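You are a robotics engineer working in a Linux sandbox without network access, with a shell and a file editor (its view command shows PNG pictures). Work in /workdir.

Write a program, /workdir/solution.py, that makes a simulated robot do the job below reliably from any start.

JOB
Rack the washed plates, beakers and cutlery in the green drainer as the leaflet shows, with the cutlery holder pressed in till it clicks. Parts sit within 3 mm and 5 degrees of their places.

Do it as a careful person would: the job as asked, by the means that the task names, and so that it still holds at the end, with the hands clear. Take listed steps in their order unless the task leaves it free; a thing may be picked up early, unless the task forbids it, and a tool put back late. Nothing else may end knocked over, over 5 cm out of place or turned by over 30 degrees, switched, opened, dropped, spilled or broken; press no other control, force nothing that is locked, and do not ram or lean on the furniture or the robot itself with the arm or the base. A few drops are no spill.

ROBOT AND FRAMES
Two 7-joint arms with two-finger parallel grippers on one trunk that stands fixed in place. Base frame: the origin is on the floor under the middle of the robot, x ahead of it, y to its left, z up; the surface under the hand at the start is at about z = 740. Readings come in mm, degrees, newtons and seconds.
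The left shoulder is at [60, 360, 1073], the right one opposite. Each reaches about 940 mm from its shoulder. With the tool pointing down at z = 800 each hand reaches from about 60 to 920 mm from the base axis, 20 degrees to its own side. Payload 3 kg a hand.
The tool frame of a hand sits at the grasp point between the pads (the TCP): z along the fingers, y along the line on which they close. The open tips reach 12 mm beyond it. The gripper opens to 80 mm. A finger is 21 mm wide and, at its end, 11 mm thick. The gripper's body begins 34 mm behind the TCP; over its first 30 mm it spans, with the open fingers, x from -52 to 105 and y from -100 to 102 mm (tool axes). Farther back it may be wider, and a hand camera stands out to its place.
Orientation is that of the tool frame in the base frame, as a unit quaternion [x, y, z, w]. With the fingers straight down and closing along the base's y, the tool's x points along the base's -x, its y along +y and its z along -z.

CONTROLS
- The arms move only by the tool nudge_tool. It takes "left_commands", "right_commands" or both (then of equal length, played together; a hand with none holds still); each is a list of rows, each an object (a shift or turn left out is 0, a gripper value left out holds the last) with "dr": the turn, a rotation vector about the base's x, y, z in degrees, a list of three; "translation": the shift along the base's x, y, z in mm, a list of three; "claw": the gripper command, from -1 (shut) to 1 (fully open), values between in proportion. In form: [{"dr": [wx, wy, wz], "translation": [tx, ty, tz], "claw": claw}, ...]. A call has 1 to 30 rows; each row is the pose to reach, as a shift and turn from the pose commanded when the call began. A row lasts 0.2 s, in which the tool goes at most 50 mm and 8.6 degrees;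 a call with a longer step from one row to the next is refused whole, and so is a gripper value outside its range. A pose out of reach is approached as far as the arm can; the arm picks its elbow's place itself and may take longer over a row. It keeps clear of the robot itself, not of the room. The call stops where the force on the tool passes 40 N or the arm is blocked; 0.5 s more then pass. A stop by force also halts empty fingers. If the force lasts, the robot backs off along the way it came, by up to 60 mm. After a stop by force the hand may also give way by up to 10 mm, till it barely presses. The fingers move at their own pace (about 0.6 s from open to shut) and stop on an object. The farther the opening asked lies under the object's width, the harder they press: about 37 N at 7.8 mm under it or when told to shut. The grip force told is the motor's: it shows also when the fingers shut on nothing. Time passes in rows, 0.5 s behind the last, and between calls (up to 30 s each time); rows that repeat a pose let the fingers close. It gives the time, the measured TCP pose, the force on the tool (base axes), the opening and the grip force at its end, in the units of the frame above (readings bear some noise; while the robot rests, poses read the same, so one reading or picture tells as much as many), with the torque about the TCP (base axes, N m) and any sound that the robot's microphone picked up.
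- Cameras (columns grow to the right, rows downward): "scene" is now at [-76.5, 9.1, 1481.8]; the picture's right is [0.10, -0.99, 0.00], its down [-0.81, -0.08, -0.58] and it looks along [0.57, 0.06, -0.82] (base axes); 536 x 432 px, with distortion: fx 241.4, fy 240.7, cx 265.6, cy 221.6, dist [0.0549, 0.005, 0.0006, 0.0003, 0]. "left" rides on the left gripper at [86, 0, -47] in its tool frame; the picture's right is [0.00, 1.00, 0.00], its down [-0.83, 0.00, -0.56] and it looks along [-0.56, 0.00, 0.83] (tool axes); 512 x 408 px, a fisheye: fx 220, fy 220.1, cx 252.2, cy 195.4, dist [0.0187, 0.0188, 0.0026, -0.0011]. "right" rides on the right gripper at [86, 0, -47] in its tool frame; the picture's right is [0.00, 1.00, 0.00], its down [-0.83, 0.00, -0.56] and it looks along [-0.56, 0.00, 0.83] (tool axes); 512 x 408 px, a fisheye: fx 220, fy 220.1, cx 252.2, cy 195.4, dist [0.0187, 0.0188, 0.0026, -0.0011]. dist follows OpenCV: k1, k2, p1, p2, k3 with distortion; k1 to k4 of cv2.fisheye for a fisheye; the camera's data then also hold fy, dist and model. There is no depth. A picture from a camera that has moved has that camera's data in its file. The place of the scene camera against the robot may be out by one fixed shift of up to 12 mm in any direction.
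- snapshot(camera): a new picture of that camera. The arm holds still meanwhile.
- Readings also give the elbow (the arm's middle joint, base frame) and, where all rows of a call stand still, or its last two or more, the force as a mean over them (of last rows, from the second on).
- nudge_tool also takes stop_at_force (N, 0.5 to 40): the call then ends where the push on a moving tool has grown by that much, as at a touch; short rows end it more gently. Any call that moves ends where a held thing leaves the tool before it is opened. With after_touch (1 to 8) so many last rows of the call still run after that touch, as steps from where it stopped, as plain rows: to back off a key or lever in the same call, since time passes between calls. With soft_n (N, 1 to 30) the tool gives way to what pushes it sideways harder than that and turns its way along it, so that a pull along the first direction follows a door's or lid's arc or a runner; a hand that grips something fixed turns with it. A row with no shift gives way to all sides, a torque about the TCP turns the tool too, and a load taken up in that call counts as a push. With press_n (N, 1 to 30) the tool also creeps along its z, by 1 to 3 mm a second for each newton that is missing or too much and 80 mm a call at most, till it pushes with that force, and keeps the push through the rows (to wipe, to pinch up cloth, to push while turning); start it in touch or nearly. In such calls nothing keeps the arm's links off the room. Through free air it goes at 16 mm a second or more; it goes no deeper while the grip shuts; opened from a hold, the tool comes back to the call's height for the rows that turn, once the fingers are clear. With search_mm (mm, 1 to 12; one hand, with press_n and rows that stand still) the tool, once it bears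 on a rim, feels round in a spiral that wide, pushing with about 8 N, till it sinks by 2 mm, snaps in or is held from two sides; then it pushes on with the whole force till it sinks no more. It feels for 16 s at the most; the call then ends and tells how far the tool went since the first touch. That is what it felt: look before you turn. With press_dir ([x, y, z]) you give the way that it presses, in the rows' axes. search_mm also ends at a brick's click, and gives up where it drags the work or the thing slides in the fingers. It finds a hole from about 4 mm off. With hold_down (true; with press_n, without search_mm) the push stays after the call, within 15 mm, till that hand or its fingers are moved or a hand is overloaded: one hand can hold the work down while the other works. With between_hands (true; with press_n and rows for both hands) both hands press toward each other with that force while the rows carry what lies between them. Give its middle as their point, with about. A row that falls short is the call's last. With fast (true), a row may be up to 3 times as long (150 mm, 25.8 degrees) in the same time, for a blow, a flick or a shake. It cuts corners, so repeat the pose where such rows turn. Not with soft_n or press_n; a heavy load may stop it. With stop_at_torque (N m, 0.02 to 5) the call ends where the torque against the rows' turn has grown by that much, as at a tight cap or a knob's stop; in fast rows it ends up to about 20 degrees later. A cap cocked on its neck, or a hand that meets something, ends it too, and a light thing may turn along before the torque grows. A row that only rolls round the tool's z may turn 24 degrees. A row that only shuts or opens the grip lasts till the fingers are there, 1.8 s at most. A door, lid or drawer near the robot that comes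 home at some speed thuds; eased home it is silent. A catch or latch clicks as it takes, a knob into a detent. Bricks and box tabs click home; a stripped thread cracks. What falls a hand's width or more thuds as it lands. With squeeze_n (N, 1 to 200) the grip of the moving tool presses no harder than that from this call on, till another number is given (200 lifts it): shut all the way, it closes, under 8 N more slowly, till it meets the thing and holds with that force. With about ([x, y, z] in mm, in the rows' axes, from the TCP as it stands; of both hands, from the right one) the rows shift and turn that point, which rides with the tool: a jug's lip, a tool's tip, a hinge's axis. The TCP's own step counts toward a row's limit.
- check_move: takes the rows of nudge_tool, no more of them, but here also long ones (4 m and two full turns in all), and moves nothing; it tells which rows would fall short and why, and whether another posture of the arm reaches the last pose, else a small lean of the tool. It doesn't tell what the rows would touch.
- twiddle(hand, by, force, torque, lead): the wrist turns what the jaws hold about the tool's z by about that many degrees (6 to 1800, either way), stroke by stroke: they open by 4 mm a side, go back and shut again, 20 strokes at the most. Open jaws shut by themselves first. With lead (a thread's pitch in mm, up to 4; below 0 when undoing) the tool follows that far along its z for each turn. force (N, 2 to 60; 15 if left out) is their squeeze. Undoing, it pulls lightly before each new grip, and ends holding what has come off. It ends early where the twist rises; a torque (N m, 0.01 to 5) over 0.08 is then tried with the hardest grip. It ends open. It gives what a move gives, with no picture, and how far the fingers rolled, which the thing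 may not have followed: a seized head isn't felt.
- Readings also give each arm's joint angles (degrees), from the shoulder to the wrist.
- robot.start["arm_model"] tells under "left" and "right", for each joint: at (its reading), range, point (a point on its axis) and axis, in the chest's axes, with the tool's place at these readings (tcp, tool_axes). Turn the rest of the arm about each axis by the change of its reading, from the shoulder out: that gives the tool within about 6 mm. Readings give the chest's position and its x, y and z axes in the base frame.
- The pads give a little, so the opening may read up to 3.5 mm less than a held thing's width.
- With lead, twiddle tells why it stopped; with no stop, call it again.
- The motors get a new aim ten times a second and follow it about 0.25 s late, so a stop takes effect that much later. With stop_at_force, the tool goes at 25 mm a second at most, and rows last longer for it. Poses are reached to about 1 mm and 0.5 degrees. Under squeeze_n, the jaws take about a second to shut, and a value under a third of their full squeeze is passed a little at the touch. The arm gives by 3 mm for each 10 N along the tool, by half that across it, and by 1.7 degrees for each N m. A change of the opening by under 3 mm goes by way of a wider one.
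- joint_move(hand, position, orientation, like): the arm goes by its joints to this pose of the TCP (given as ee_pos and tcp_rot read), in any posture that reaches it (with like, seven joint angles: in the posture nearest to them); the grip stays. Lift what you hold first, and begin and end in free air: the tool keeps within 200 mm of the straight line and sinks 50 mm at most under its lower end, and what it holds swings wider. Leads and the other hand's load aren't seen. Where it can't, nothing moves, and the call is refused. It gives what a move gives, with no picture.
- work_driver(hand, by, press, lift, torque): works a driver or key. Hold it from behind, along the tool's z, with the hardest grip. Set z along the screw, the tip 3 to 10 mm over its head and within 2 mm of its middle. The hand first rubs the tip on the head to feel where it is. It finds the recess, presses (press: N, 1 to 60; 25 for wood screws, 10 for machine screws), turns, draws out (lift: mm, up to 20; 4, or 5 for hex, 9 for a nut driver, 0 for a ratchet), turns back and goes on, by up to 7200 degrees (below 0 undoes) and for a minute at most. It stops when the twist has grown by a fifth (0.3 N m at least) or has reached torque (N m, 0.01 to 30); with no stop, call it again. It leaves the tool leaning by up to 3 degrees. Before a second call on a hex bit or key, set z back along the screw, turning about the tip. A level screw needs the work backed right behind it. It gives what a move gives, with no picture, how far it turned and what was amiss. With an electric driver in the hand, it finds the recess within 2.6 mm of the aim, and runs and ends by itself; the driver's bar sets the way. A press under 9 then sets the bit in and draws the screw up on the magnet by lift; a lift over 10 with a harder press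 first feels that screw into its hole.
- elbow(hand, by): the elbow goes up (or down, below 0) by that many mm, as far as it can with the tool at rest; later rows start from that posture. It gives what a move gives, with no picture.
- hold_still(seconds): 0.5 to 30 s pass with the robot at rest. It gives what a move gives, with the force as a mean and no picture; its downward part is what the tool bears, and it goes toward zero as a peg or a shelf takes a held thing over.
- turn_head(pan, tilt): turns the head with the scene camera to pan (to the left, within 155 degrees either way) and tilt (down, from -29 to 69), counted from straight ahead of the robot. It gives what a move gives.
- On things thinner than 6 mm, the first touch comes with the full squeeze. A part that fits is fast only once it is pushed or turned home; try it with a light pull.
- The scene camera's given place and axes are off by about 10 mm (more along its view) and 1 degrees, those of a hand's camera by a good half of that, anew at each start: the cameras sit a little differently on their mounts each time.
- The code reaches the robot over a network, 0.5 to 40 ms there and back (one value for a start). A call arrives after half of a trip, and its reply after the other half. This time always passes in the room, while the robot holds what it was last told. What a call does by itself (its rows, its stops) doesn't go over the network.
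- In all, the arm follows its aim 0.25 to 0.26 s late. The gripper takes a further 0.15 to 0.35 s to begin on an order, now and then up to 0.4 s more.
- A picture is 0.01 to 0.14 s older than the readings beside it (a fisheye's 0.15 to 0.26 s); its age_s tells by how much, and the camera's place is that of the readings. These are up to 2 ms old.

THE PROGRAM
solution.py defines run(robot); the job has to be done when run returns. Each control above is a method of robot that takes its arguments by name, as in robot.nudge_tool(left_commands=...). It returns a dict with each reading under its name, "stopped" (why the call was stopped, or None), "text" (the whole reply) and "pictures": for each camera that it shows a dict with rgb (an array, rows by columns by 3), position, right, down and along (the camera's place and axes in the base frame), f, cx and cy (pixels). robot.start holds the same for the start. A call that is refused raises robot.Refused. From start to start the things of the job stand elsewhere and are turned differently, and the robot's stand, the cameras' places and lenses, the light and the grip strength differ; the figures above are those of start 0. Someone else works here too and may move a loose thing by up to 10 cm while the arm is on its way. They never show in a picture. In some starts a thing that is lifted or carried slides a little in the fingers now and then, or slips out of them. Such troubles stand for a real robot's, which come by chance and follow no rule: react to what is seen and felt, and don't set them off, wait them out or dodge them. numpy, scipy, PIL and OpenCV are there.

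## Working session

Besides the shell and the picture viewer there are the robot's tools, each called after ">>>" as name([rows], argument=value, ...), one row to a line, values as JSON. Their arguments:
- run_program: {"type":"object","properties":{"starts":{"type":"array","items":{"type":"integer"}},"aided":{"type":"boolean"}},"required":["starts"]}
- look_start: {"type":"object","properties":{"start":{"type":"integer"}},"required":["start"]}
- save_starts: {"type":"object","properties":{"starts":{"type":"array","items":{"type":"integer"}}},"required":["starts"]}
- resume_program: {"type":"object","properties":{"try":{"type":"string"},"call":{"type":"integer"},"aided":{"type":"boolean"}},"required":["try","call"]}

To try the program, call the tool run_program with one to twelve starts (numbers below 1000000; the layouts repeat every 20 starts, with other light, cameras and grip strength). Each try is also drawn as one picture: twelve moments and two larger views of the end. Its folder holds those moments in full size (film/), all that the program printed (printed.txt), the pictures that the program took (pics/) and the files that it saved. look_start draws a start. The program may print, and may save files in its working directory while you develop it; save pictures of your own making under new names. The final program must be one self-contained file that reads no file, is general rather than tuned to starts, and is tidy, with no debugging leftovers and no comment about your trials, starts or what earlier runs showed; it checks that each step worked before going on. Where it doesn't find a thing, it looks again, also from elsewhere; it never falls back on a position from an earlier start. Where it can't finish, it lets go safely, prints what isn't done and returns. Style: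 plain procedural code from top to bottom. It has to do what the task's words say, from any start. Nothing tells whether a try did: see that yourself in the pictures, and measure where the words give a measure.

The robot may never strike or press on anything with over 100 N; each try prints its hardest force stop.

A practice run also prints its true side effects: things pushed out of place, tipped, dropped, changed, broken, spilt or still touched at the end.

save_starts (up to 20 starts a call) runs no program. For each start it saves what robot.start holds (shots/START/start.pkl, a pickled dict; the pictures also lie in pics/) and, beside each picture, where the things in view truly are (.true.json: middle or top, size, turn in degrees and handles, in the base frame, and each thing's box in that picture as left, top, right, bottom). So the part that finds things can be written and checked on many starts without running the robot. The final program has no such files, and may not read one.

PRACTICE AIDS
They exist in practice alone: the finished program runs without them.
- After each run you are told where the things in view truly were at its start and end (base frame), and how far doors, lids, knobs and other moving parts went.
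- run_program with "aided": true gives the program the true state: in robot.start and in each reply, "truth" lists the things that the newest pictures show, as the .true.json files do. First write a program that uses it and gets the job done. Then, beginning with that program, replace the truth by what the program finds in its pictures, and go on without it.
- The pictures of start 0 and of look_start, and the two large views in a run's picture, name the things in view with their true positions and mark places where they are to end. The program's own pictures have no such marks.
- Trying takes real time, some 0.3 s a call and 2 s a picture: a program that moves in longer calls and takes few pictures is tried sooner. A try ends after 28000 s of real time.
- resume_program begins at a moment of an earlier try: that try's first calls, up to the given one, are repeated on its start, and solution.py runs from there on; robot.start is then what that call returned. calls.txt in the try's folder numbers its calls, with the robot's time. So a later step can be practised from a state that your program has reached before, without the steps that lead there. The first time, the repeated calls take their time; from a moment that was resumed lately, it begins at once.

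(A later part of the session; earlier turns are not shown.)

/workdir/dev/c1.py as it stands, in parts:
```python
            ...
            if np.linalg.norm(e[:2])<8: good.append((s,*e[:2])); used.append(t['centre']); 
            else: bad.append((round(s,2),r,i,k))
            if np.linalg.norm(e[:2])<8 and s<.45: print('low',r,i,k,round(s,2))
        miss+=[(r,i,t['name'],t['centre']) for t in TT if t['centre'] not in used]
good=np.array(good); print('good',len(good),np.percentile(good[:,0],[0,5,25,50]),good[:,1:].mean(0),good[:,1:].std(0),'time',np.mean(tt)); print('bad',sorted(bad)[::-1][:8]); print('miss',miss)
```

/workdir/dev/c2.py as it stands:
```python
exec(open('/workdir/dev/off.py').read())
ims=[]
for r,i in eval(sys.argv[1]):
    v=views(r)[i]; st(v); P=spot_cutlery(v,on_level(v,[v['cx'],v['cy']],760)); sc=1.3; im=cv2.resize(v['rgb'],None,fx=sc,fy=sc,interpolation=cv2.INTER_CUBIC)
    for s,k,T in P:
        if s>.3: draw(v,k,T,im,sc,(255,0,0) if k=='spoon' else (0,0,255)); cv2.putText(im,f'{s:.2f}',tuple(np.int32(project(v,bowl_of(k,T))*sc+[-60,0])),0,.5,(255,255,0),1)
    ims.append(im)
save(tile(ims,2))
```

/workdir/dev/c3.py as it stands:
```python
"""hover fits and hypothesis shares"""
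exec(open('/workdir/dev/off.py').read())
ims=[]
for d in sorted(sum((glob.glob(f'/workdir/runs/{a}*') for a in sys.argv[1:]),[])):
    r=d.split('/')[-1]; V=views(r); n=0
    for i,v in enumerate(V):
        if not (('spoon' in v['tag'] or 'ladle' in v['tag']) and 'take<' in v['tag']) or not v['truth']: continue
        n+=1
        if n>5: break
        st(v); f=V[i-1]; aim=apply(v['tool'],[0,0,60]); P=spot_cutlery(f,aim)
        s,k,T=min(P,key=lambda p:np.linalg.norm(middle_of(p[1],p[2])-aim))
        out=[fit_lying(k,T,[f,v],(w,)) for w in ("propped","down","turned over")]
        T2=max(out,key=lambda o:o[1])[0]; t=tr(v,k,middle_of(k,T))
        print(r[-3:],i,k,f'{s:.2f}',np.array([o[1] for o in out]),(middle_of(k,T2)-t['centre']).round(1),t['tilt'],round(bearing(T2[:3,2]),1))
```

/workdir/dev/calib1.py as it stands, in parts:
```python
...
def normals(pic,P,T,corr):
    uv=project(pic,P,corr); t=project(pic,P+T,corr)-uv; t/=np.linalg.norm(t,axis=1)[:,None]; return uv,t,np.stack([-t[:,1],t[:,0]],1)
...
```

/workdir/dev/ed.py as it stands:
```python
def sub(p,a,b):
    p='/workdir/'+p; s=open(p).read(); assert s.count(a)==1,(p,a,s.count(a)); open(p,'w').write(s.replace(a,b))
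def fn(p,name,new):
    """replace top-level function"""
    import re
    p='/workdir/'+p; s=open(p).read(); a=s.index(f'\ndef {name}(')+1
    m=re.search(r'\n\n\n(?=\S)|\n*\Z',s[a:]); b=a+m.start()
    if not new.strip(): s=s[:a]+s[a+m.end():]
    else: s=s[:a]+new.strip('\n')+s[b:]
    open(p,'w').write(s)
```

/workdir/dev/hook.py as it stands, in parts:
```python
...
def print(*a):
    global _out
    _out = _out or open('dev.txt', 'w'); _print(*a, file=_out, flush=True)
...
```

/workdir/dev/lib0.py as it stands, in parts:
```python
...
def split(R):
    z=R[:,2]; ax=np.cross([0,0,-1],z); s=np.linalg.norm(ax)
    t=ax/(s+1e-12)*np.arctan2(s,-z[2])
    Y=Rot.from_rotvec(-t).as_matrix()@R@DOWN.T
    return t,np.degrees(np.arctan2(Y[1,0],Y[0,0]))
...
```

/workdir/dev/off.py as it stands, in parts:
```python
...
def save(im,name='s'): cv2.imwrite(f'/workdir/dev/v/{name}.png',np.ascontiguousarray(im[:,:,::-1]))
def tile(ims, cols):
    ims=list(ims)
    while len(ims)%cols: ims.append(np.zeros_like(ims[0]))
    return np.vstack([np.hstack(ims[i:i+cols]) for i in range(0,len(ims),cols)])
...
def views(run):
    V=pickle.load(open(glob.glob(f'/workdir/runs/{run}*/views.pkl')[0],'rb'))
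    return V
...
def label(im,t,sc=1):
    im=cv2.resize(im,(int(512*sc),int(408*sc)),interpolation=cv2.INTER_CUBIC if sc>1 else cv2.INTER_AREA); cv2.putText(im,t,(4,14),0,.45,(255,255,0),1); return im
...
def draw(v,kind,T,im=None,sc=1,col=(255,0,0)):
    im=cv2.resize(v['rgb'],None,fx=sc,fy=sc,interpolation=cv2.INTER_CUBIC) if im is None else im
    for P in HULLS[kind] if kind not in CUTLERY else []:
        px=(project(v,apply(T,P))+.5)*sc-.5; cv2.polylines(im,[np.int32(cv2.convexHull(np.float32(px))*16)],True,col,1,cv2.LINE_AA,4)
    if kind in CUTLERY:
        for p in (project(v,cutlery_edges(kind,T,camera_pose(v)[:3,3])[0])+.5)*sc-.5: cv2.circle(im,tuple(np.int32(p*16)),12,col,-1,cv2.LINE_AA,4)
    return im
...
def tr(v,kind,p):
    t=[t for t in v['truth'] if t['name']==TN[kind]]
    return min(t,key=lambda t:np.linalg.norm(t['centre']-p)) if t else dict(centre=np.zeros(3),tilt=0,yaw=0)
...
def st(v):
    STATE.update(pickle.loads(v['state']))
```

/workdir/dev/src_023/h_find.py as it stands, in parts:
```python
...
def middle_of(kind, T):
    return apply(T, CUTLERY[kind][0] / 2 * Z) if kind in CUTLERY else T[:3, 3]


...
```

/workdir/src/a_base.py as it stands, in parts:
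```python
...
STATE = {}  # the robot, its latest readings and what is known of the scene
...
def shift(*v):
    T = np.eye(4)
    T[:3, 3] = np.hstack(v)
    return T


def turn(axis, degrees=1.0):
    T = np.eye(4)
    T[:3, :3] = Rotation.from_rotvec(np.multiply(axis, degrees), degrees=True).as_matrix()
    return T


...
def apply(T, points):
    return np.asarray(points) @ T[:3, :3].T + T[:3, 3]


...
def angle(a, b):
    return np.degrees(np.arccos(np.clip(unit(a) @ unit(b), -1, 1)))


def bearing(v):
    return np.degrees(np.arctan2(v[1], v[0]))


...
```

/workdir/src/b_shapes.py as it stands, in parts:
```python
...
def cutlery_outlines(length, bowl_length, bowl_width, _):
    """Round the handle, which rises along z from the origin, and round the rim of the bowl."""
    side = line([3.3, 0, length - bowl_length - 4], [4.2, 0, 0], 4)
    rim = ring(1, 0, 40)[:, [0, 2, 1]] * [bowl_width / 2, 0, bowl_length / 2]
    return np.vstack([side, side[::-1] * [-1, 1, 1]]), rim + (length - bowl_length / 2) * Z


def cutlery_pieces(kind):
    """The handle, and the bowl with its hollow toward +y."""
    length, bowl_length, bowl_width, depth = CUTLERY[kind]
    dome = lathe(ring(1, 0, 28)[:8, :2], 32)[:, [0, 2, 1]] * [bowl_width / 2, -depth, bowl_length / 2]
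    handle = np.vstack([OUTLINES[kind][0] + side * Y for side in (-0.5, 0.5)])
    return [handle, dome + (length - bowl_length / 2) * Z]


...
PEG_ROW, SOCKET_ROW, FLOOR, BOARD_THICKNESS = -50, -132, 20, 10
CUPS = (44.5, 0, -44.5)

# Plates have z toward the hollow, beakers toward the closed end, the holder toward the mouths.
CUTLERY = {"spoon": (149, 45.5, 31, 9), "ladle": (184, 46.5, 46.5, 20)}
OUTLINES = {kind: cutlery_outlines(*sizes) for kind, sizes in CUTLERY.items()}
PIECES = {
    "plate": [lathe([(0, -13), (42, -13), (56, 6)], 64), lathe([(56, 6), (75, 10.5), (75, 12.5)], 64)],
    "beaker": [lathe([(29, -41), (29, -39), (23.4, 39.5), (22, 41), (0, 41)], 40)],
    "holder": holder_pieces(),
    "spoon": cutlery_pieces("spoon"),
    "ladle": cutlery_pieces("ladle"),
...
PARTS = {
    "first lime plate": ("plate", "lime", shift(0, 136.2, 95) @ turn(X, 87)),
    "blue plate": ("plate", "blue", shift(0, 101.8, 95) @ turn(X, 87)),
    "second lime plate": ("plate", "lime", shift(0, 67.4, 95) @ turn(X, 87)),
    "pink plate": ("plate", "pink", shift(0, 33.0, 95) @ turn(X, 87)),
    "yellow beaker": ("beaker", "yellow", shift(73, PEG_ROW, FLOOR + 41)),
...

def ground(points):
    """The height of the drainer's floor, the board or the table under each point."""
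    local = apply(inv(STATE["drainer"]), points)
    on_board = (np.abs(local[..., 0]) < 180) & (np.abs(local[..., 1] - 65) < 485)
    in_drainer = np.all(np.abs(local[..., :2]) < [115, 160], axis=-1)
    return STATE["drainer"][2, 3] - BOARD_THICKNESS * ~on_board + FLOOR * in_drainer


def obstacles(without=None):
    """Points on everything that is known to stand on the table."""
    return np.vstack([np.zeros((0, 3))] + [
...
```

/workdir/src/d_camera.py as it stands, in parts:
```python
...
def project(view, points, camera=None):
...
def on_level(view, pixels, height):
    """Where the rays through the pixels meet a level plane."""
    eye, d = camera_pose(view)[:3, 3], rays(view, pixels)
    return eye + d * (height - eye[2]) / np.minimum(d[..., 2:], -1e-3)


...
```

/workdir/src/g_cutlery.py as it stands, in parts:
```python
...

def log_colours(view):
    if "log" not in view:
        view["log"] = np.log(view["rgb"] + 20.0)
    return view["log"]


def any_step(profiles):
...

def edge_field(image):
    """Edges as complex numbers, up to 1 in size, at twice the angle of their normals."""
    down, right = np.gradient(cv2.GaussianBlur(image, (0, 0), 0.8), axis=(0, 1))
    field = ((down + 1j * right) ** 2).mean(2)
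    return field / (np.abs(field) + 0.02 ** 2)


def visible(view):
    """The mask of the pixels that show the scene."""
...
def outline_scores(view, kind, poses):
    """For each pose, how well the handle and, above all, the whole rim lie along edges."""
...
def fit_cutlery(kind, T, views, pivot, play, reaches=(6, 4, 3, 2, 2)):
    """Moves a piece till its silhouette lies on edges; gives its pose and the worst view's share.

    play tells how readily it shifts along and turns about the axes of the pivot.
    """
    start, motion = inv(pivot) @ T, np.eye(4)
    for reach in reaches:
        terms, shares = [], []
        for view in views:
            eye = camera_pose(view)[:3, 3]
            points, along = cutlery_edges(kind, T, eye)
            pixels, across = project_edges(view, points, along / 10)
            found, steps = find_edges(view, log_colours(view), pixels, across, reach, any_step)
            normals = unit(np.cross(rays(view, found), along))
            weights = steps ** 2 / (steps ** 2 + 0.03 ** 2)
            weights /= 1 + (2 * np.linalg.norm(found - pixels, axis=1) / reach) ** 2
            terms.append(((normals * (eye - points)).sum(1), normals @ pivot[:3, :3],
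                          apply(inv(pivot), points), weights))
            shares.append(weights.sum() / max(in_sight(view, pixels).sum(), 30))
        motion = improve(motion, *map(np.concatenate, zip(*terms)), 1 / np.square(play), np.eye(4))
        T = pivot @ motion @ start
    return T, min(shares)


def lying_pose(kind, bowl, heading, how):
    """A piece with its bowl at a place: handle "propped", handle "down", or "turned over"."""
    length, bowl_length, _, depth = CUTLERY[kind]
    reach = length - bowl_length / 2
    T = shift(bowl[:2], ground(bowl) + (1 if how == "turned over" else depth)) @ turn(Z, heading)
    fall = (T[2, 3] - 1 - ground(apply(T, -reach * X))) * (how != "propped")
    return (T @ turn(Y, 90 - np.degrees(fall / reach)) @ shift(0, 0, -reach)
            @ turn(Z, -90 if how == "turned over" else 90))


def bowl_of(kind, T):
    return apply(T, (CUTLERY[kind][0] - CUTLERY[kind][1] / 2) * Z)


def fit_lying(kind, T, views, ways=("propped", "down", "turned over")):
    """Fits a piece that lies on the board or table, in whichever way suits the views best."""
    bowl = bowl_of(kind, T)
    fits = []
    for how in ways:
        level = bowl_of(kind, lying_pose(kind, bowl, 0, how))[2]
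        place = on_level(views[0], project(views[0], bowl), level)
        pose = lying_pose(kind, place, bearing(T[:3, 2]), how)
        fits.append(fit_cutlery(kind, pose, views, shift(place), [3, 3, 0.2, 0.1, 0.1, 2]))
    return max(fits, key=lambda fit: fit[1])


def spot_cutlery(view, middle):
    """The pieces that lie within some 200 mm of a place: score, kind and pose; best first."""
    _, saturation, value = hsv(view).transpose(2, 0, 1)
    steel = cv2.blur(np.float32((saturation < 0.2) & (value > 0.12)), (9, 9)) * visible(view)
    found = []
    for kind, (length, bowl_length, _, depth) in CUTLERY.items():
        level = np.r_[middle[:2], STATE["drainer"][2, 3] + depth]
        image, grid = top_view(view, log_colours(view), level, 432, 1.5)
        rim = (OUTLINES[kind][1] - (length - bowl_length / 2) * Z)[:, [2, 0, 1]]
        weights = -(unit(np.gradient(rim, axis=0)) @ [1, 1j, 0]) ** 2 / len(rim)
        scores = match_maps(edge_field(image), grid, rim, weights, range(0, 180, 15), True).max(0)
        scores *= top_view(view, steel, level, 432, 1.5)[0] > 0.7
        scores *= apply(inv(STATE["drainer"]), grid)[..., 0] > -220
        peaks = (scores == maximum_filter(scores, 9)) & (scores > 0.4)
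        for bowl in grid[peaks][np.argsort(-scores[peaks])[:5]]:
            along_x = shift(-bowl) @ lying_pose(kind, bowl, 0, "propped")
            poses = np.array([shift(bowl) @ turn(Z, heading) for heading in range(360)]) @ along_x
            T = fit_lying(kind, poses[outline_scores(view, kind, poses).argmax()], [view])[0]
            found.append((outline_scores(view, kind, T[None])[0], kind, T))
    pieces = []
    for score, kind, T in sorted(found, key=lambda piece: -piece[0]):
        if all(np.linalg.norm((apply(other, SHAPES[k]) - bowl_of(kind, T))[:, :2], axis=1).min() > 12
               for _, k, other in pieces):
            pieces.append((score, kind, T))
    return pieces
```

View /workdir/dev/v/s.png

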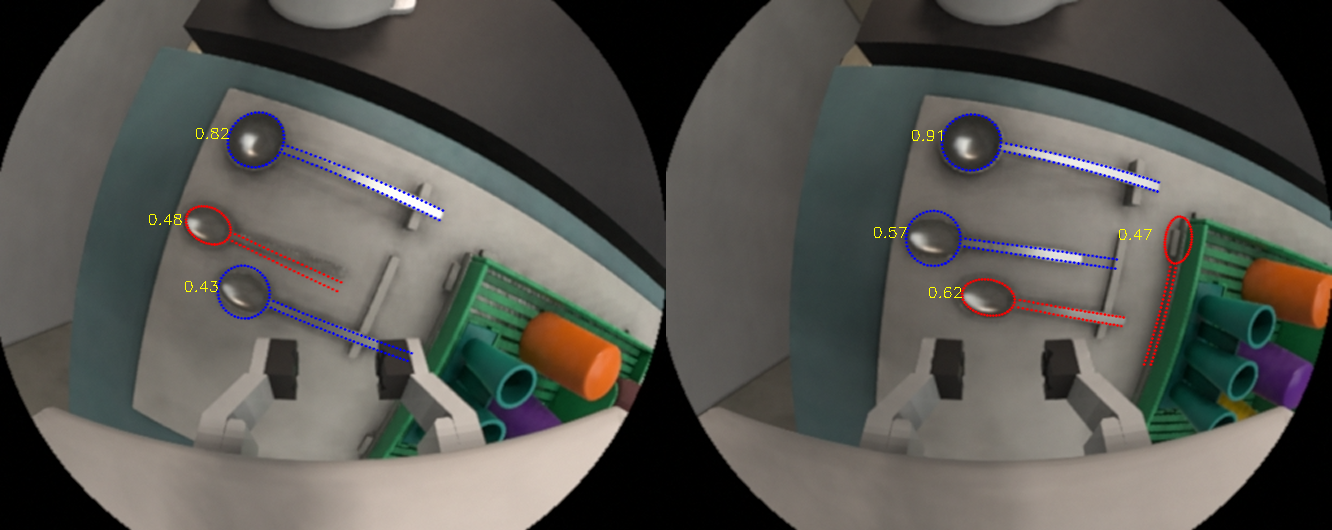

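```bash
cd /workdir; python - <<'E'
exec(open('/workdir/dev/ed.py').read())
fn('src/g_cutlery.py','log_colours','''
def detail(view):
    """The picture's relative contrasts, without its soft shading."""
    if "detail" not in view:
        image = np.log(view["rgb"] + 20.0)
        view["detail"] = image - cv2.GaussianBlur(image, (0, 0), 3)
    return view["detail"]
''')
s=open('/workdir/src/g_cutlery.py').read().replace('log_colours(','detail(').replace('np.abs(field) + 0.02 ** 2','np.abs(field) + E0 ** 2').replace('steps ** 2 + 0.03 ** 2','steps ** 2 + E1 ** 2')+'\nimport os\nE0=float(os.environ.get("E0",.012)); E1=float(os.environ.get("E1",.02))\n'
open('/workdir/src/g_cutlery.py','w').write(s)
sub('src/g_cutlery.py','''        scores *= apply(inv(STATE["drainer"]), grid)[..., 0] > -220
''','''        x, y, _ = apply(inv(STATE["drainer"]), grid).transpose(2, 0, 1)
        scores *= (x > -220) & ((np.abs(x) > 135) | (np.abs(y) > 180))
''')
sub('src/g_cutlery.py','saturation < 0.2)','saturation < 0.17)')
sub('src/g_cutlery.py','(scores > 0.4)','(scores > 0.3)')
fn('src/g_cutlery.py','lying_pose','''
def lying_pose(kind, bowl, heading, turned_over=False):
    """A piece that lies with its bowl at a place, and its handle on whatever is under it."""
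    length, bowl_length, _, depth = CUTLERY[kind]
    T = shift(bowl[:2], ground(bowl) + (1 if turned_over else depth)) @ turn(Z, heading)
    back = np.arange(length - bowl_length / 2, 45, -3)
    fall = np.min((T[2, 3] - 1 - ground(apply(T, -back[:, None] * X))) / back)
    return (T @ turn(Y, 90 - np.degrees(np.arctan(fall))) @ shift(0, 0, -back[0])
            @ turn(Z, -90 if turned_over else 90))
''')
fn('src/g_cutlery.py','fit_lying','''
def fit_lying(kind, T, views, sides=(False, True)):
    """Fits a piece that lies on the board or table, hollow up or turned over."""
    bowl, fits = bowl_of(kind, T), []
    for turned_over in sides:
        level = bowl_of(kind, lying_pose(kind, bowl, 0, turned_over))[2]
        place = on_level(views[0], project(views[0], bowl), level)
        pose = lying_pose(kind, place, bearing(T[:3, 2]), turned_over)
        fits.append(fit_cutlery(kind, pose, views, shift(place), [3, 3, 0.2, 0.1, 0.1, 2]))
    return max(fits, key=lambda fit: fit[1])
''')
sub('src/g_cutlery.py','lying_pose(kind, bowl, 0, "propped")','lying_pose(kind, bowl, 0)')
sub('src/g_cutlery.py','.argmax()], [view])[0]','.argmax()], [view], [False])[0]')
fn('src/b_shapes.py','ground','''
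def ground(points):
    """The height of the drainer's floor, the cutlery rests, the board or the table under points."""
    local = apply(inv(STATE["drainer"]), points)
    heights = -BOARD_THICKNESS
    for x, y, half_x, half_y, height in LEVELS:
        over = (np.abs(local[..., 0] - x) < half_x) & (np.abs(local[..., 1] - y) < half_y)
        heights = np.where(over, height, heights)
    return STATE["drainer"][2, 3] + heights
''')
sub('src/b_shapes.py','CUPS = (44.5, 0, -44.5)\n','''CUPS = (44.5, 0, -44.5)
# The board, the drainer's floor and the two cutlery rests: middle, half sizes and height.
LEVELS = [(0, 65, 180, 485, 0), (0, 0, 115, 160, FLOOR), (-43.5, -225, 49, 4, 8),
          (-135, -226, 22, 4, 19)]
''')
sub('dev/c3.py','for w in ("propped","down","turned over")','for w in (False,True)')
sub('dev/c1.py',"print('miss',miss)","print('miss',[(m[0][-3:],m[1],m[2][-5:]) for m in miss if m[0][-3:]!='105'])")
sub('dev/c1.py',"bad.append((round(s,2),r,i,k))","bad.append((float(round(s,2)),r[-3:],i,k))")
E
(E0=0.012 python dev/c1.py 019 020 022 > /tmp/a &  E0=0.02 python dev/c1.py 019 020 022 > /tmp/b; wait); cat /tmp/a /tmp/b;  python dev/c3.py 020 022
```

```text
low 022_start100 48 spoon 0.42
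low 022_start106 49 spoon 0.42
good 40 [0.42 0.46 0.55 0.61] [-0.36  1.4 ] [1.61 0.99] time 1.8171226476368152
bad [(0.58, '102', 50, 'ladle'), (0.57, '102', 53, 'ladle'), (0.54, '100', 55, 'ladle'), (0.45, '102', 58, 'spoon'), (0.39, 't23', 47, 'ladle'), (0.37, '106', 49, 'ladle'), (0.37, '102', 58, 'spoon'), (0.31, 't23', 42, 'spoon')]
miss [('100', 55, 'ladle'), ('102', 50, 'ladle'), ('102', 53, 'ladle'), ('106', 48, 'ladle')]
low 022_start100 48 spoon 0.41
low 022_start100 48 spoon 0.34
low 022_start100 55 ladle 0.4
low 022_start100 55 spoon 0.39
low 022_start105 55 spoon 0.45
low 022_start106 49 spoon 0.42
low 022_start106 51 spoon 0.4
low 022_start106 51 spoon 0.33
good 41 [0.33 0.39 0.5  0.55] [-0.61  1.36] [1.68 0.96] time 1.6744667354382967
bad [(0.51, '102', 53, 'ladle'), (0.49, '102', 50, 'ladle'), (0.44, '102', 58, 'spoon'), (0.33, '106', 49, 'ladle'), (0.32, '102', 58, 'spoon'), (0.29, '106', 47, 'ladle'), (0.28, 't23', 47, 'ladle'), (0.27, 't23', 42, 'spoon')]
miss [('102', 50, 'ladle'), ('102', 53, 'ladle'), ('106', 48, 'ladle')]
t23 43 spoon 0.60 [0.53 0.43] [-0.4  1.2  3.9] 90 -90.3
t23 48 spoon 0.58 [0.54 0.34] [-0.1  2.2  3.9] 90 -90.1
t23 53 ladle 0.69 [0.51 0.33] [-0.1  0.9  9.2] 90 -90.2
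100 47 spoon 0.56 [0.6  0.39] [-0.2  1.9  3.9] 90 -90.0
100 49 spoon 0.46 [0.41 0.38] [0.2 3.3 3.7] 86 -87.2
100 51 spoon 0.60 [0.63 0.43] [0.3 3.5 3.6] 86 -87.1
100 57 spoon 0.63 [0.62 0.41] [-0.2  2.   3.9] 90 -90.0
100 60 spoon 0.66 [0.58 0.41] [0.1 1.9 3.9] 90 -90.5
102 48 spoon 0.61 [0.61 0.34] [-0.3  2.5  4.1] 90 -90.4
102 51 spoon 0.55 [0.3 0.2] [3.8 2.8 3.9] 86 -95.6
102 54 spoon 0.75 [0.65 0.43] [0.3 3.4 4. ] 86 -90.3
102 59 spoon 0.56 [0.62 0.4 ] [-0.2  2.1  4.1] 90 -90.4
102 64 ladle 0.71 [0.46 0.34] [-0.3  1.3  9.3] 90 -90.3
105 56 ladle 0.77 [0.45 0.19] [-0.9  0.2  9.2] 90 -90.0
105 58 ladle 0.73 [0.47 0.25] [-0.6  0.8  9.1] 90 -89.9
105 60 ladle 0.71 [0.52 0.24] [-0.5  0.5  9.1] 90 -89.7
105 62 ladle 0.72 [0.49 0.26] [-0.4  0.3  9. ] 90 -89.8
106 50 spoon 0.67 [0.56 0.37] [-0.1  1.1  4.9] 90 -90.0
```

```bash
cd /workdir; python dev/c2.py "[('022_start102',50),('022_start102',58)]"
```

```text
(no output)
```

View /workdir/dev/v/s.png

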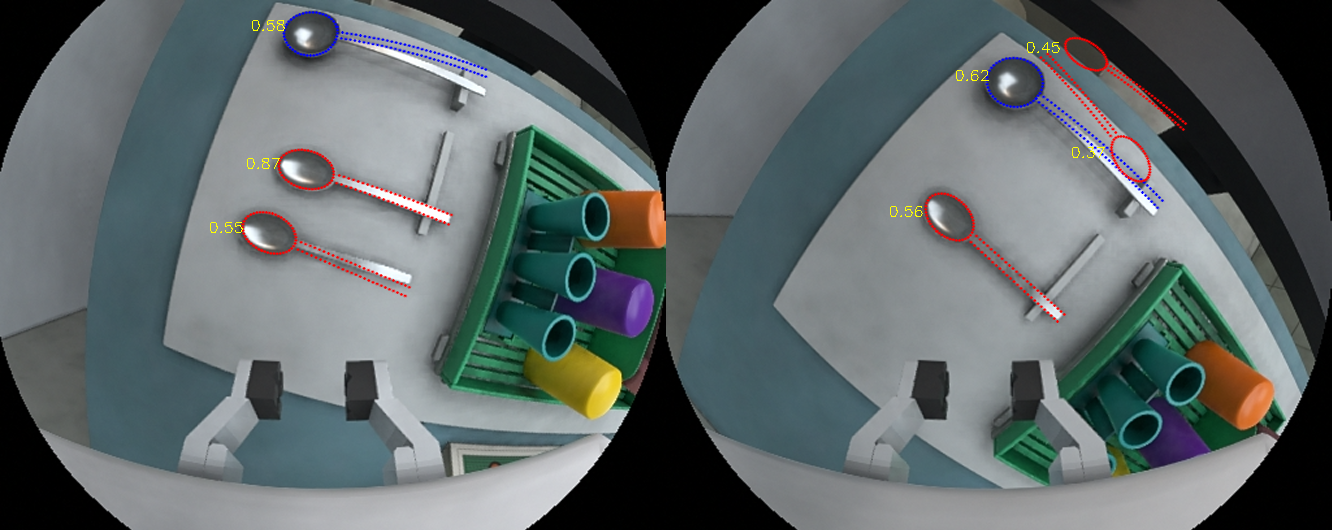

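```bash
cd /workdir; python - <<'E'
exec(open('/workdir/dev/ed.py').read())
s=open('/workdir/src/g_cutlery.py').read().replace('detail(','log_colours(')
open('/workdir/src/g_cutlery.py','w').write(s)
fn('src/g_cutlery.py','log_colours','''
def log_colours(view):
    if "log" not in view:
        view["log"] = np.log(view["rgb"] + 20.0)
    return view["log"]
''')
fn('src/g_cutlery.py','edge_field','''
def edge_field(image):
    """Sharp edges as complex numbers, up to 1 in size, at twice the angle of their normals."""
    slopes = [np.gradient(cv2.GaussianBlur(image, (0, 0), blur), axis=(0, 1)) for blur in (0.7, 3)]
    fine, soft = [((down + 1j * right) ** 2).mean(2) for down, right in slopes]
    sharp = np.maximum(np.abs(fine) ** 0.5 - np.abs(soft) ** 0.5, 0)
    return fine / (np.abs(fine) + 1e-12) * sharp / (sharp + E0)
''')
E
(E0=0.005 E1=.03 python dev/c1.py 019 020 022 > /tmp/a &  E0=0.012 E1=.03 python dev/c1.py 019 020 022 > /tmp/b; wait); cat /tmp/a /tmp/b
```

```text
low 022_start100 48 spoon 0.44
low 022_start100 48 spoon 0.37
low 022_start106 48 spoon 0.42
low 022_start106 49 spoon 0.43
good 41 [0.37 0.43 0.51 0.6 ] [0.05 1.39] [2.39 1.02] time 2.015499152635273
bad [(0.5, '102', 53, 'ladle'), (0.47, '102', 50, 'ladle'), (0.28, '106', 47, 'ladle'), (0.24, 't23', 42, 'spoon'), (0.23, '105', 54, 'spoon'), (0.23, '102', 47, 'ladle'), (0.22, '100', 46, 'ladle'), (0.21, 't23', 42, 'spoon')]
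miss [('102', 50, 'ladle'), ('102', 53, 'ladle'), ('106', 48, 'ladle')]
low 022_start100 46 spoon 0.42
low 022_start100 48 spoon 0.3
low 022_start100 55 spoon 0.45
low 022_start100 55 ladle 0.43
low 022_start105 54 ladle 0.41
low 022_start106 47 spoon 0.41
low 022_start106 49 spoon 0.42
low 022_start106 51 spoon 0.43
low 022_start106 51 spoon 0.4
good 41 [0.3  0.41 0.48 0.51] [-0.39  1.39] [1.85 1.03] time 1.8693951054623252
bad [(0.44, '102', 53, 'ladle'), (0.41, '102', 50, 'ladle'), (0.23, '106', 47, 'ladle'), (0.22, '102', 58, 'spoon'), (0.22, '100', 46, 'ladle'), (0.2, 't23', 42, 'spoon'), (0.2, '102', 47, 'ladle'), (0.19, 't23', 42, 'spoon')]
miss [('102', 50, 'ladle'), ('102', 53, 'ladle'), ('106', 48, 'ladle')]
```

```bash
cd /workdir; python - <<'E'
exec(open('/workdir/dev/ed.py').read())
sub('src/g_cutlery.py','''            along_x = shift(-bowl) @ lying_pose(kind, bowl, 0)
            poses = np.array([shift(bowl) @ turn(Z, heading) for heading in range(360)]) @ along_x
''','''            poses = np.array([lying_pose(kind, bowl, heading) for heading in np.arange(0, 360, 1.5)])
''')
sub('src/g_cutlery.py','sharp / (sharp + E0)','sharp / (sharp + 0.006)')
sub('src/g_cutlery.py','E1 ** 2','0.03 ** 2')
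s=open('/workdir/src/g_cutlery.py').read(); open('/workdir/src/g_cutlery.py','w').write(s[:s.index('\nimport os')])
E
(python dev/c1.py 019 020 022 > /tmp/a &  python dev/c3.py 020 022 > /tmp/b; wait); cat /tmp/a /tmp/b
```

```text
low 022_start100 48 spoon 0.41
low 022_start100 48 spoon 0.3
good 43 [0.3  0.45 0.54 0.59] [-0.11  1.42] [1.53 1.03] time 3.5210139751434326
bad [(0.27, '106', 47, 'ladle'), (0.23, '102', 47, 'ladle'), (0.22, 't23', 42, 'spoon'), (0.22, '105', 54, 'spoon'), (0.21, 't23', 42, 'spoon'), (0.21, '100', 46, 'ladle'), (0.19, '106', 49, 'ladle'), (0.19, '106', 48, 'spoon')]
miss [('106', 48, 'ladle')]
t23 43 spoon 0.57 [0.5  0.47] [-0.4  0.9  4. ] 90 -90.3
t23 48 spoon 0.56 [0.52 0.34] [-0.2  2.1  4. ] 90 -90.1
t23 53 ladle 0.73 [0.49 0.33] [-0.1  0.9  9.2] 90 -90.1
100 47 spoon 0.45 [0.55 0.38] [-0.2  2.   3.9] 90 -90.0
100 49 spoon 0.41 [0.31 0.24] [4.7 3.  3.7] 86 -92.2
100 51 spoon 0.61 [0.51 0.36] [0.5 0.8 3.6] 86 -87.0
100 57 spoon 0.56 [0.57 0.41] [-0.2  1.8  3.9] 90 -90.1
100 60 spoon 0.58 [0.51 0.4 ] [0.1 1.7 3.9] 90 -90.5
102 48 spoon 0.56 [0.56 0.34] [-0.4  2.4  4.1] 90 -90.4
102 51 spoon 0.56 [0.61 0.42] [-0.1  2.7  4. ] 86 -90.6
102 54 ladle 0.06 [0.08 0.17] [186.3  -8.6 -10. ] 90 120.0
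102 59 spoon 0.53 [0.56 0.36] [-0.4  2.1  4.1] 90 -90.4
102 64 ladle 0.72 [0.45 0.35] [-0.3  1.2  9.3] 90 -90.3
105 56 ladle 0.78 [0.45 0.18] [-0.8  0.1  9.2] 90 -90.0
105 58 ladle 0.74 [0.46 0.26] [-0.5  0.8  9.1] 90 -89.8
105 60 ladle 0.74 [0.5  0.26] [-0.5  0.5  9.1] 90 -89.7
105 62 ladle 0.74 [0.47 0.28] [-0.3  0.3  9. ] 90 -89.8
106 50 spoon 0.57 [0.48 0.33] [-0.3  1.1  4.9] 90 -90.2
```

```bash
cd /workdir; python - <<'E'
exec(open('/workdir/dev/ed.py').read())
fn('src/g_cutlery.py','fit_lying','''
def fit_lying(kind, T, views):
    """Fits a piece that lies on the board or table, hollow up or turned over."""
    bowl, fits = bowl_of(kind, T), []
    for turned_over in (False, True):
        level = bowl_of(kind, lying_pose(kind, bowl, 0, turned_over))[2]
        place = on_level(views[0], project(views[0], bowl), level)
        for change in (0, -3, 3, -6, 6):
            pose = lying_pose(kind, place, bearing(T[:3, 2]) + change, turned_over)
            fits.append(fit_cutlery(kind, pose, views, shift(place), SLIDING))
    return max(fits, key=lambda fit: fit[1])


def fit_held(kind, T, view):
    """Fits a piece that may have slid or swung between the pads."""
    tool = view["tool"]
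    starts = [tool @ shift(0, 0, depth) @ turn(Y, swung) @ inv(tool) @ T
              for depth in (0, -4, 4) for swung in (0, -3, 3, -6, 6, -10, 10, -14, 14)]
    play = [1.5, 0.5, 0.7, 0.3, 2, 0.3]
    fits = [fit_cutlery(kind, start, [view], tool, play, (12, 8, 5, 3)) for start in starts]
    STATE['dbg']=fits
    return max(fits, key=lambda fit: fit[1])
''')
sub('src/g_cutlery.py','''            T = fit_lying(kind, poses[outline_scores(view, kind, poses).argmax()], [view], [False])[0]
''','''            T = poses[outline_scores(view, kind, poses).argmax()]
            T = fit_cutlery(kind, T, [view], shift(bowl), SLIDING)[0]
''')
sub('src/g_cutlery.py','def log_colours','SLIDING = [3, 3, 0.2, 0.1, 0.1, 2]\n\n\ndef log_colours')
E
cat > dev/c4.py <<'E'
"""in-hand cutlery fits"""
exec(open('/workdir/dev/off.py').read())
ims=[]
for d in sorted(sum((glob.glob(f'/workdir/runs/{a}*') for a in sys.argv[1:]),[])):
    r=d.split('/')[-1]; V=views(r); n=0
    for i,v in enumerate(V):
        if not (('spoon' in v['tag'] or 'ladle' in v['tag']) and 'measure_in' in v['tag']) or not v['truth']: continue
        n+=1
        if n>3: break
        st(v); h=v['held'][v['camera']]; k=PARTS[h['name']][0]; T0=v['tool']@h['as taken']; t0=time.time()
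        T,s=fit_held(k,T0,v); t=tr(v,k,middle_of(k,T)); tl=inv(v['tool'])
        print(r[-3:],i,k,f'{s:.2f} tilt {angle(T0[:3,2],Z):.1f}>{angle(T[:3,2],Z):.1f}/{t["tilt"]}',(middle_of(k,T0)-t['centre']).round(1),(middle_of(k,T)-t['centre']).round(1),f'{time.time()-t0:.1f}s')
        ims.append(draw(v,k,T,draw(v,k,T0,col=(0,0,255)))[90:330,100:410])
save(tile(ims,4))
E
python dev/c4.py 020 022
```

```text
Traceback (most recent call last):
  File "/workdir/dev/c4.py", line 10, in <module>
    st(v); h=v['held'][v['camera']]; k=PARTS[h['name']][0]; T0=v['tool']@h['as taken']; t0=time.time()
                                                                         ~^^^^^^^^^^^^
KeyError: 'as taken'
```

View /workdir/dev/v/s.png

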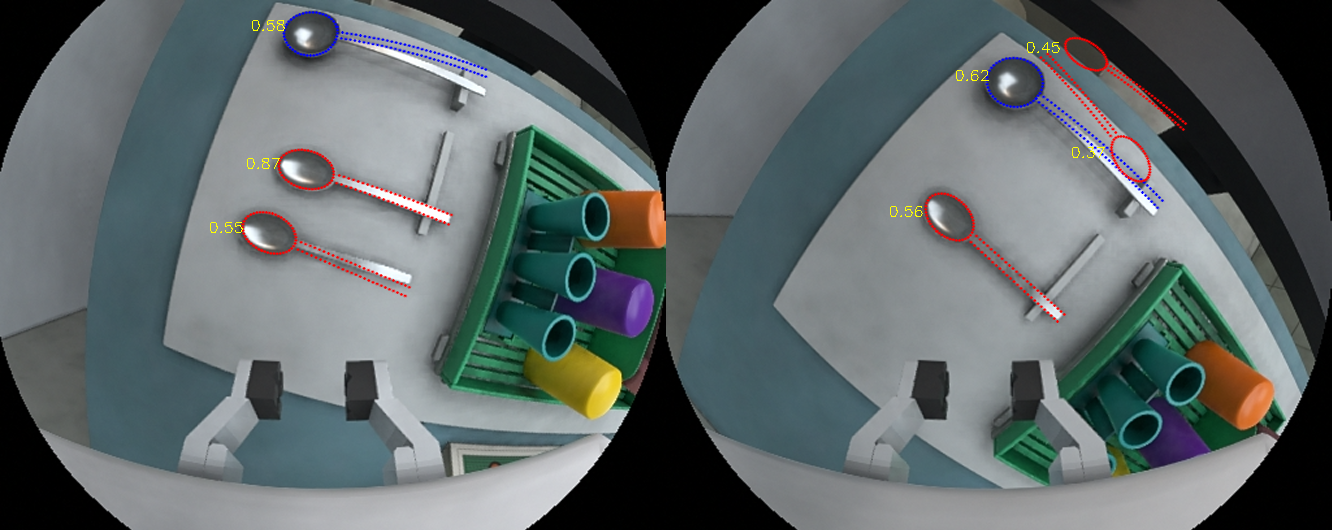

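```bash
cd /workdir; sed -i "s/h\['as taken'\]/h.get('as taken',h['pose'])/" dev/c4.py; python dev/c4.py 020 022
```

```text
t23 44 spoon 0.65 tilt 8.1>8.7/6 [ 1.1  3.8 -1.4] [0.8 7.1 0.9] 2.3s
t23 49 spoon 0.62 tilt 8.2>9.1/7 [-0.2  4.5 -3. ] [-0.3  7.4  0.1] 2.2s
t23 54 ladle 0.59 tilt 7.9>11.9/8 [-0.6 10.   1.3] [-0.4 14.9  4.3] 2.1s
100 52 spoon 0.72 tilt 10.6>8.8/9 [-0.4  6.2  1.5] [-0.2  4.8  3.1] 2.2s
100 58 spoon 0.79 tilt 90.0>91.1/89 [-0.8  2.6  3.8] [-0.5  0.   7.4] 2.2s
100 61 spoon 0.77 tilt 90.1>89.5/89 [0.  2.3 1.8] [ 0.1 -0.5  5.2] 2.1s
102 49 spoon 0.74 tilt 89.8>89.5/88 [-0.6  3.1  3.3] [-1.1  0.4  6.1] 2.1s
102 52 spoon 0.55 tilt 90.2>91.2/88 [-0.8  2.2  4.9] [-1.1  0.7  8.7] 2.0s
102 55 spoon 0.46 tilt 10.5>12.0/7 [-0.9  6.7 -1.1] [-1.1  9.5  1.9] 1.7s
105 63 spoon 0.27 tilt 10.3>4.6/90 [ 60.  135.9 184.6] [ 60.  131.1 182.5] 1.5s
105 64 spoon 0.29 tilt 10.7>4.3/90 [ 60.  136.6 184.4] [ 59.9 131.8 182.3] 1.3s
105 65 spoon 0.26 tilt 10.7>3.8/90 [ 59.7 135.4 184.4] [ 59.6 131.  181.8] 1.4s
```

View /workdir/dev/v/s.png

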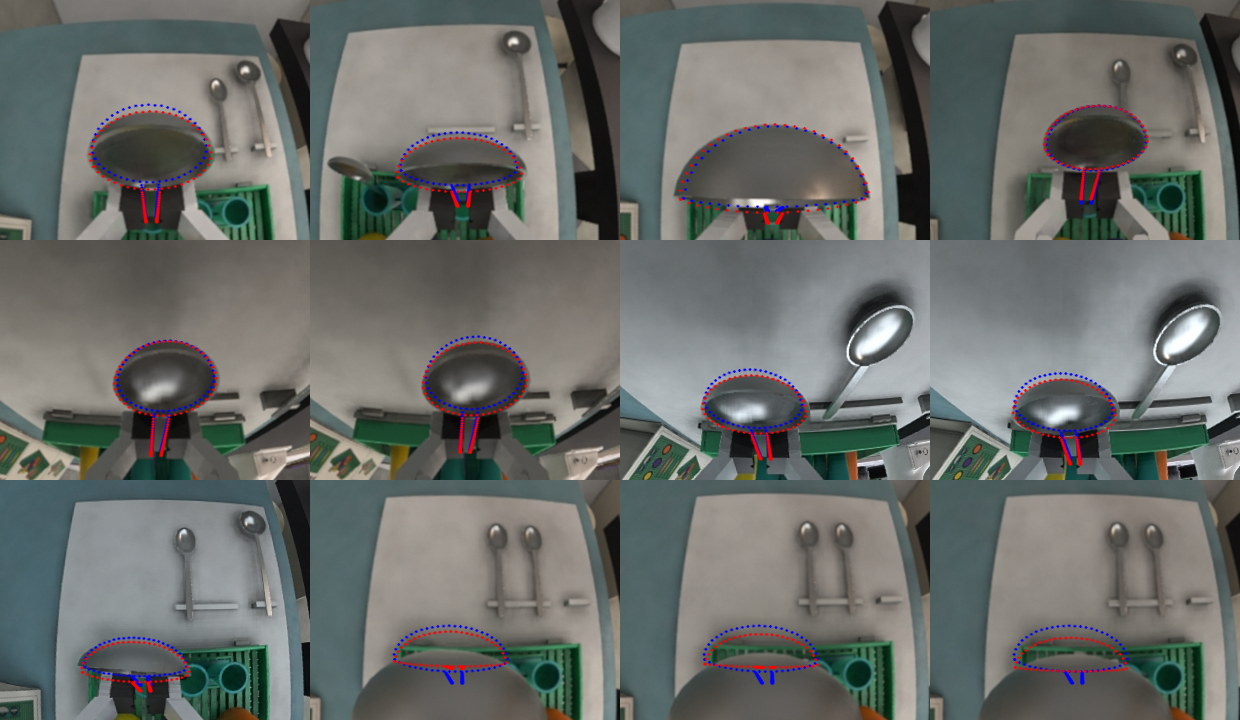

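```bash
cd /workdir; cat > dev/c5.py <<'E'
exec(open('/workdir/dev/off.py').read())
data=[]
for r in ('020','022_start100','022_start102'):
    for i,v in enumerate(views(r)):
        if ('spoon' in v['tag'] or 'ladle' in v['tag']) and 'measure_in' in v['tag'] and v['opening']>3: data.append(v)
data=data[:7]+data[-4:]
for sp,la in (((149,45.5,31,9),(184,46.5,46.5,20)),((149,46.5,32.5,8.5),(184,48,48,20.5)),((150,47,33,9.5),(185,48,48,21)),((150,47,33,8),(185,48,48,19))):
    CUTLERY.update(spoon=sp,ladle=la)
    for k in CUTLERY: OUTLINES[k]=cutlery_outlines(*CUTLERY[k]); PIECES[k]=cutlery_pieces(k)
    out=[]
    for v in data:
        st(v); h=v['held'][v['camera']]; k=PARTS[h['name']][0]; T0=v['tool']@h.get('as taken',h['pose'])@shift(0,1,0); tool=v['tool']
        T,s=max([fit_cutlery(k,tool@turn(Y,a)@inv(tool)@T0,[v],tool,[1.5,.5,.7,.3,2,.3],(12,8,5,3)) for a in (-3,0,3)],key=lambda f:f[1])
        t=tr(v,k,middle_of(k,T)); c=apply(T,[0,-5 if k=='spoon' else -10.5,CUTLERY[k][0]/2]); tl=angle(T[:3,2],Z)
        out.append((k=='ladle',s,tl-t['tilt'] if tl<45 else 0,*((c-t['centre'])@T[:3,:3])[1:]))
    out=np.array(out); print(sp,la); print(' spoon',out[out[:,0]==0,1:].mean(0),out[out[:,0]==0,1:].std(0),' ladle',out[out[:,0]==1,1:].mean(0))
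E
python dev/c5.py
```

```text
(149, 45.5, 31, 9) (184, 46.5, 46.5, 20)
 spoon [ 0.58  0.38 -0.91 -0.66] [0.09 0.9  1.73 0.99]  ladle [ 0.56 -0.41 -0.37  1.24]
(149, 46.5, 32.5, 8.5) (184, 48, 48, 20.5)
 spoon [ 0.67  0.74 -0.23 -1.6 ] [0.11 1.04 1.41 1.01]  ladle [ 0.62 -0.23 -0.09  0.77]
(150, 47, 33, 9.5) (185, 48, 48, 21)
 spoon [ 0.69  0.35 -0.27 -1.48] [0.12 0.95 1.39 0.85]  ladle [ 0.61 -1.09 -0.56  1.15]
(150, 47, 33, 8) (185, 48, 48, 19)
 spoon [ 0.7   1.16  0.48 -2.28] [0.13 1.54 1.53 0.77]  ladle [0.63 1.99 1.55 0.28]
```

```bash
cd /workdir; python - <<'E'
exec(open('/workdir/dev/ed.py').read())
sub('src/b_shapes.py','(149, 45.5, 31, 9), "ladle": (184, 46.5, 46.5, 20)}','(150, 47, 33, 10), "ladle": (185, 48, 48, 21)}')
sub('src/b_shapes.py','for side in (-0.5, 0.5)]','for side in (0, -2)]')
sub('src/g_cutlery.py','(1 if turned_over else depth)','depth * (not turned_over)')
sub('src/g_cutlery.py','(T[2, 3] - 1 - ground(','(T[2, 3] - 2 * (not turned_over) - ground(')
fn('src/g_cutlery.py','fit_held','''
def fit_held(kind, T, view):
    """Fits a piece that may have slid or swung between the pads."""
    tool, fits = view["tool"], []
    for depth in (0, -4, 4):
        for swung in (0, -3, 3, -6, 6, -10, 10, -14, 14):
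            start = tool @ shift(0, 0, depth) @ turn(Y, swung) @ inv(tool) @ T
            pose, share = fit_cutlery(kind, start, [view], tool, SWINGING, (12, 8, 5, 3))
            fits.append((pose, share - (abs(depth) + abs(swung)) / 250))
    return max(fits, key=lambda fit: fit[1])


def fit_standing(kind, T, views):
    """Fits a piece that stands in the cup of pose T, trying leans close to T's first."""
    foot, best = shift(T[:3, 3]), (T, 0)
    for way in (0, 20, -20, 45, -45, 75, -75, 110, -110, 145, -145, 180):
        for twist in (0, 25, -25):
            start = foot @ turn(Z, way) @ inv(foot) @ T @ turn(Z, twist - way / 2)
            fit = fit_cutlery(kind, start, views, foot, LEANING, (12, 8, 5, 3, 2))
            best = max(best, fit, key=lambda fit: fit[1])
        if best[1] > 0.45:
            break
    return best
''')
sub('src/g_cutlery.py','SLIDING = [3, 3, 0.2, 0.1, 0.1, 2]\n','''# How readily a piece shifts and turns: on the board, between the pads and in a cup.
SLIDING = [3, 3, 0.2, 0.1, 0.1, 2]
SWINGING = [1.5, 0.5, 0.7, 0.3, 2, 0.3]
LEANING = [1, 1, 0.2, 2, 2, 5]
''')
E
cat > dev/c6.py <<'E'
"""in-cup fits"""
exec(open('/workdir/dev/off.py').read())
ims=[]
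for d in sorted(sum((glob.glob(f'/workdir/runs/{a}*') for a in sys.argv[1:]),[])):
    r=d.split('/')[-1]; V=views(r); n=0
    for i,v in enumerate(V):
        if not (('spoon' in v['tag'] or 'ladle' in v['tag']) and 'sits_' in v['tag']) or not v['truth']: continue
        st(v); name=[n for n in PARTS if v['tag'].startswith(n)][0]; k=PARTS[name][0]; t0=time.time()
        T,s=fit_standing(k,STATE['drainer']@PARTS[name][2],[v]); c=apply(T,[0,-CUTLERY[k][3]/2,CUTLERY[k][0]/2]); t=tr(v,k,c)
        print(r[-3:],i,k,f'{s:.2f} tilt {angle(T[:3,2],Z):.1f}/{t["tilt"]} dir {bearing(T[:3,2]):.0f} yaw {bearing(T[:3,0]):.0f}/{t["yaw"]}',(c-t['centre']).round(1),f'{time.time()-t0:.1f}s')
E
(python dev/c1.py 019 020 022 > /tmp/a &  (python dev/c6.py 020 022; python dev/c3.py 020 022_start100) > /tmp/b; wait); cat /tmp/a /tmp/b
```

```text
low 022_start100 46 spoon 0.39
low 022_start100 48 spoon 0.28
low 022_start100 55 spoon 0.4
good 41 [0.28 0.4  0.6  0.7 ] [-0.52  0.95] [1.29 1.04] time 2.911103461918078
bad [(0.34, '100', 55, 'ladle'), (0.24, '102', 50, 'spoon'), (0.23, '100', 50, 'spoon'), (0.22, '106', 49, 'ladle'), (0.21, '106', 48, 'spoon'), (0.21, '102', 58, 'spoon'), (0.21, '102', 47, 'spoon'), (0.2, 't23', 42, 'spoon')]
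miss [('100', 48, 'spoon'), ('100', 55, 'ladle'), ('106', 48, 'ladle')]
t23 45 spoon 0.45 tilt 5.7/14 dir -48 yaw -11/-91.0 [ 4.7 -6.6  0.2] 0.4s
t23 46 spoon 0.40 tilt 5.5/14 dir 43 yaw 77/-91.0 [19.8 17.7  0.3] 3.4s
t23 50 spoon 0.44 tilt 5.3/7 dir -34 yaw -10/-92.0 [ 4.  -4.7 -1.6] 3.4s
t23 51 spoon 0.45 tilt 7.9/7 dir -77 yaw 2/-92.0 [-1.  -1.7 -2.4] 3.1s
t23 55 ladle 0.54 tilt 8.4/14 dir -109 yaw -6/-96.0 [-3.5 -5.  -0.1] 0.3s
t23 56 ladle 0.48 tilt 9.4/14 dir 28 yaw 82/-96.0 [35.6 29.5 -0.2] 2.6s
100 53 spoon 0.34 tilt 11.6/15 dir -68 yaw -7/-84.0 [ 5.1 -2.3 -1.6] 3.2s
100 54 spoon 0.46 tilt 11.7/15 dir -100 yaw 11/-84.0 [ 2.  -2.9 -1.7] 0.2s
102 56 spoon 0.41 tilt 8.6/10 dir 75 yaw 25/-91.0 [ 5.3 25.1 -1.3] 2.9s
102 57 spoon 0.39 tilt 6.9/10 dir 40 yaw 88/-91.0 [21.  24.1 -2. ] 2.9s
102 61 spoon 0.39 tilt 6.3/16 dir 75 yaw 51/-91.0 [-85.   29.    0.7] 2.8s
102 62 spoon 0.41 tilt 10.0/16 dir -128 yaw -11/-91.0 [-99.9   3.2  -1. ] 3.2s
102 66 ladle 0.49 tilt 8.2/15 dir -110 yaw -19/-89.0 [-12.   -4.6  -0. ] 0.3s
102 67 ladle 0.41 tilt 8.3/15 dir -114 yaw -62/-89.0 [-26.1   8.6   0.3] 3.9sTraceback (most recent call last):
  File "/workdir/dev/c3.py", line 12, in <module>
    out=[fit_lying(k,T,[f,v],(w,)) for w in (False,True)]
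         ~~~~~~~~~^^^^^^^^^^^^^^^^
TypeError: fit_lying() takes 3 positional arguments but 4 were given
```

```bash
cd /workdir; grep -A8 "== yellow" runs/022_start117/dev.txt;  grep -A14 "== yellow" runs/022_start118/dev.txt; grep -A8 "== cutlery holder" runs/022_start113/dev.txt; python - <<'E'
exec(open('/workdir/dev/off.py').read())
ims=[]
for r,tag,ks in (('022_start117','yellow beaker look<find',(0,)),('022_start118','yellow beaker',(0,1,2)),('022_start113','cutlery holder',(0,1))):
    V=views(r); I=[i for i,v in enumerate(V) if v['tag'].startswith(tag)]
    ims+=[label(V[I[k]]['rgb'],f"{r[-3:]} {I[k]} {V[I[k]]['tag']}",.9) for k in ks]
save(tile(ims,3))
E
```

```text
== yellow beaker call 112 t 217
yellow beaker: there is no way to take it
yellow beaker: there is no way to take it
yellow beaker: there is no way to take it
yellow beaker: there is no way to take it
yellow beaker: there is no way to take it
   grasp right at [ 732.9 -153.8  766.4] tilt 94/-2 tool [15.1  3.  -2.7] cost 53 comfort 77 5.2s
   hand: shift [ 0.3 -0.9 -1.5] turn 0.7 w 49.9 err [-0.2  0.6  2.3] tilt 93.7/94
   grasp right at [ 750.1 -170.6  766.5] tilt 94/-164 tool [  5.5 -18.7  16.3] cost 52 comfort 26 1.5s
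== yellow beaker call 125 t 241
   grasp right at [676.4  57.6 787.1] tilt 56/2 tool [  1.1 -34.  181.8] cost 57 comfort 59 4.6s
yellow beaker: the hand met something
   >> 138 nudge_tool right hand out of reach, approached as far as the arm can: row 16 (row 16: joint 7 at its end (1 is at the sho
yellow beaker: the right hand fell short of its pose
   >> 141 nudge_tool right hand out of reach, approached as far as the arm can: row 1 (row 1: joint 7 at its end (1 is at the shoul
yellow beaker: the right hand fell short of its pose
   >> 143 nudge_tool right hand out of reach, approached as far as the arm can: row 3 (row 3: joint 7 at its end (1 is at the shoul
== cutlery holder call 171 t 326
   grasp right at [ 453.8 -417.7  757.4] tilt 90/-112 tool [  45.3  -17.4 -111.9] cost 41 comfort 154 0.2s
cutlery holder: the hand met something
   grasp right at [ 454.4 -415.5  758.5] tilt 91/-111 tool [  47.5  -16.8 -111.7] cost 41 comfort 161 0.2s
cutlery holder: the hand met something
   grasp right at [ 455.6 -413.2  757.6] tilt 91/-112 tool [  46.9  -17.9 -112.2] cost 41 comfort 159 0.4s
cutlery holder: the hand met something
   grasp right at [ 456.9 -411.2  757.4] tilt 91/-112 tool [  46.1  -18.7 -112.4] cost 41 comfort 156 0.2s
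cutlery holder: the hand met somethingTraceback (most recent call last):
  File "<stdin>", line 5, in <module>
IndexError: list index out of range
```

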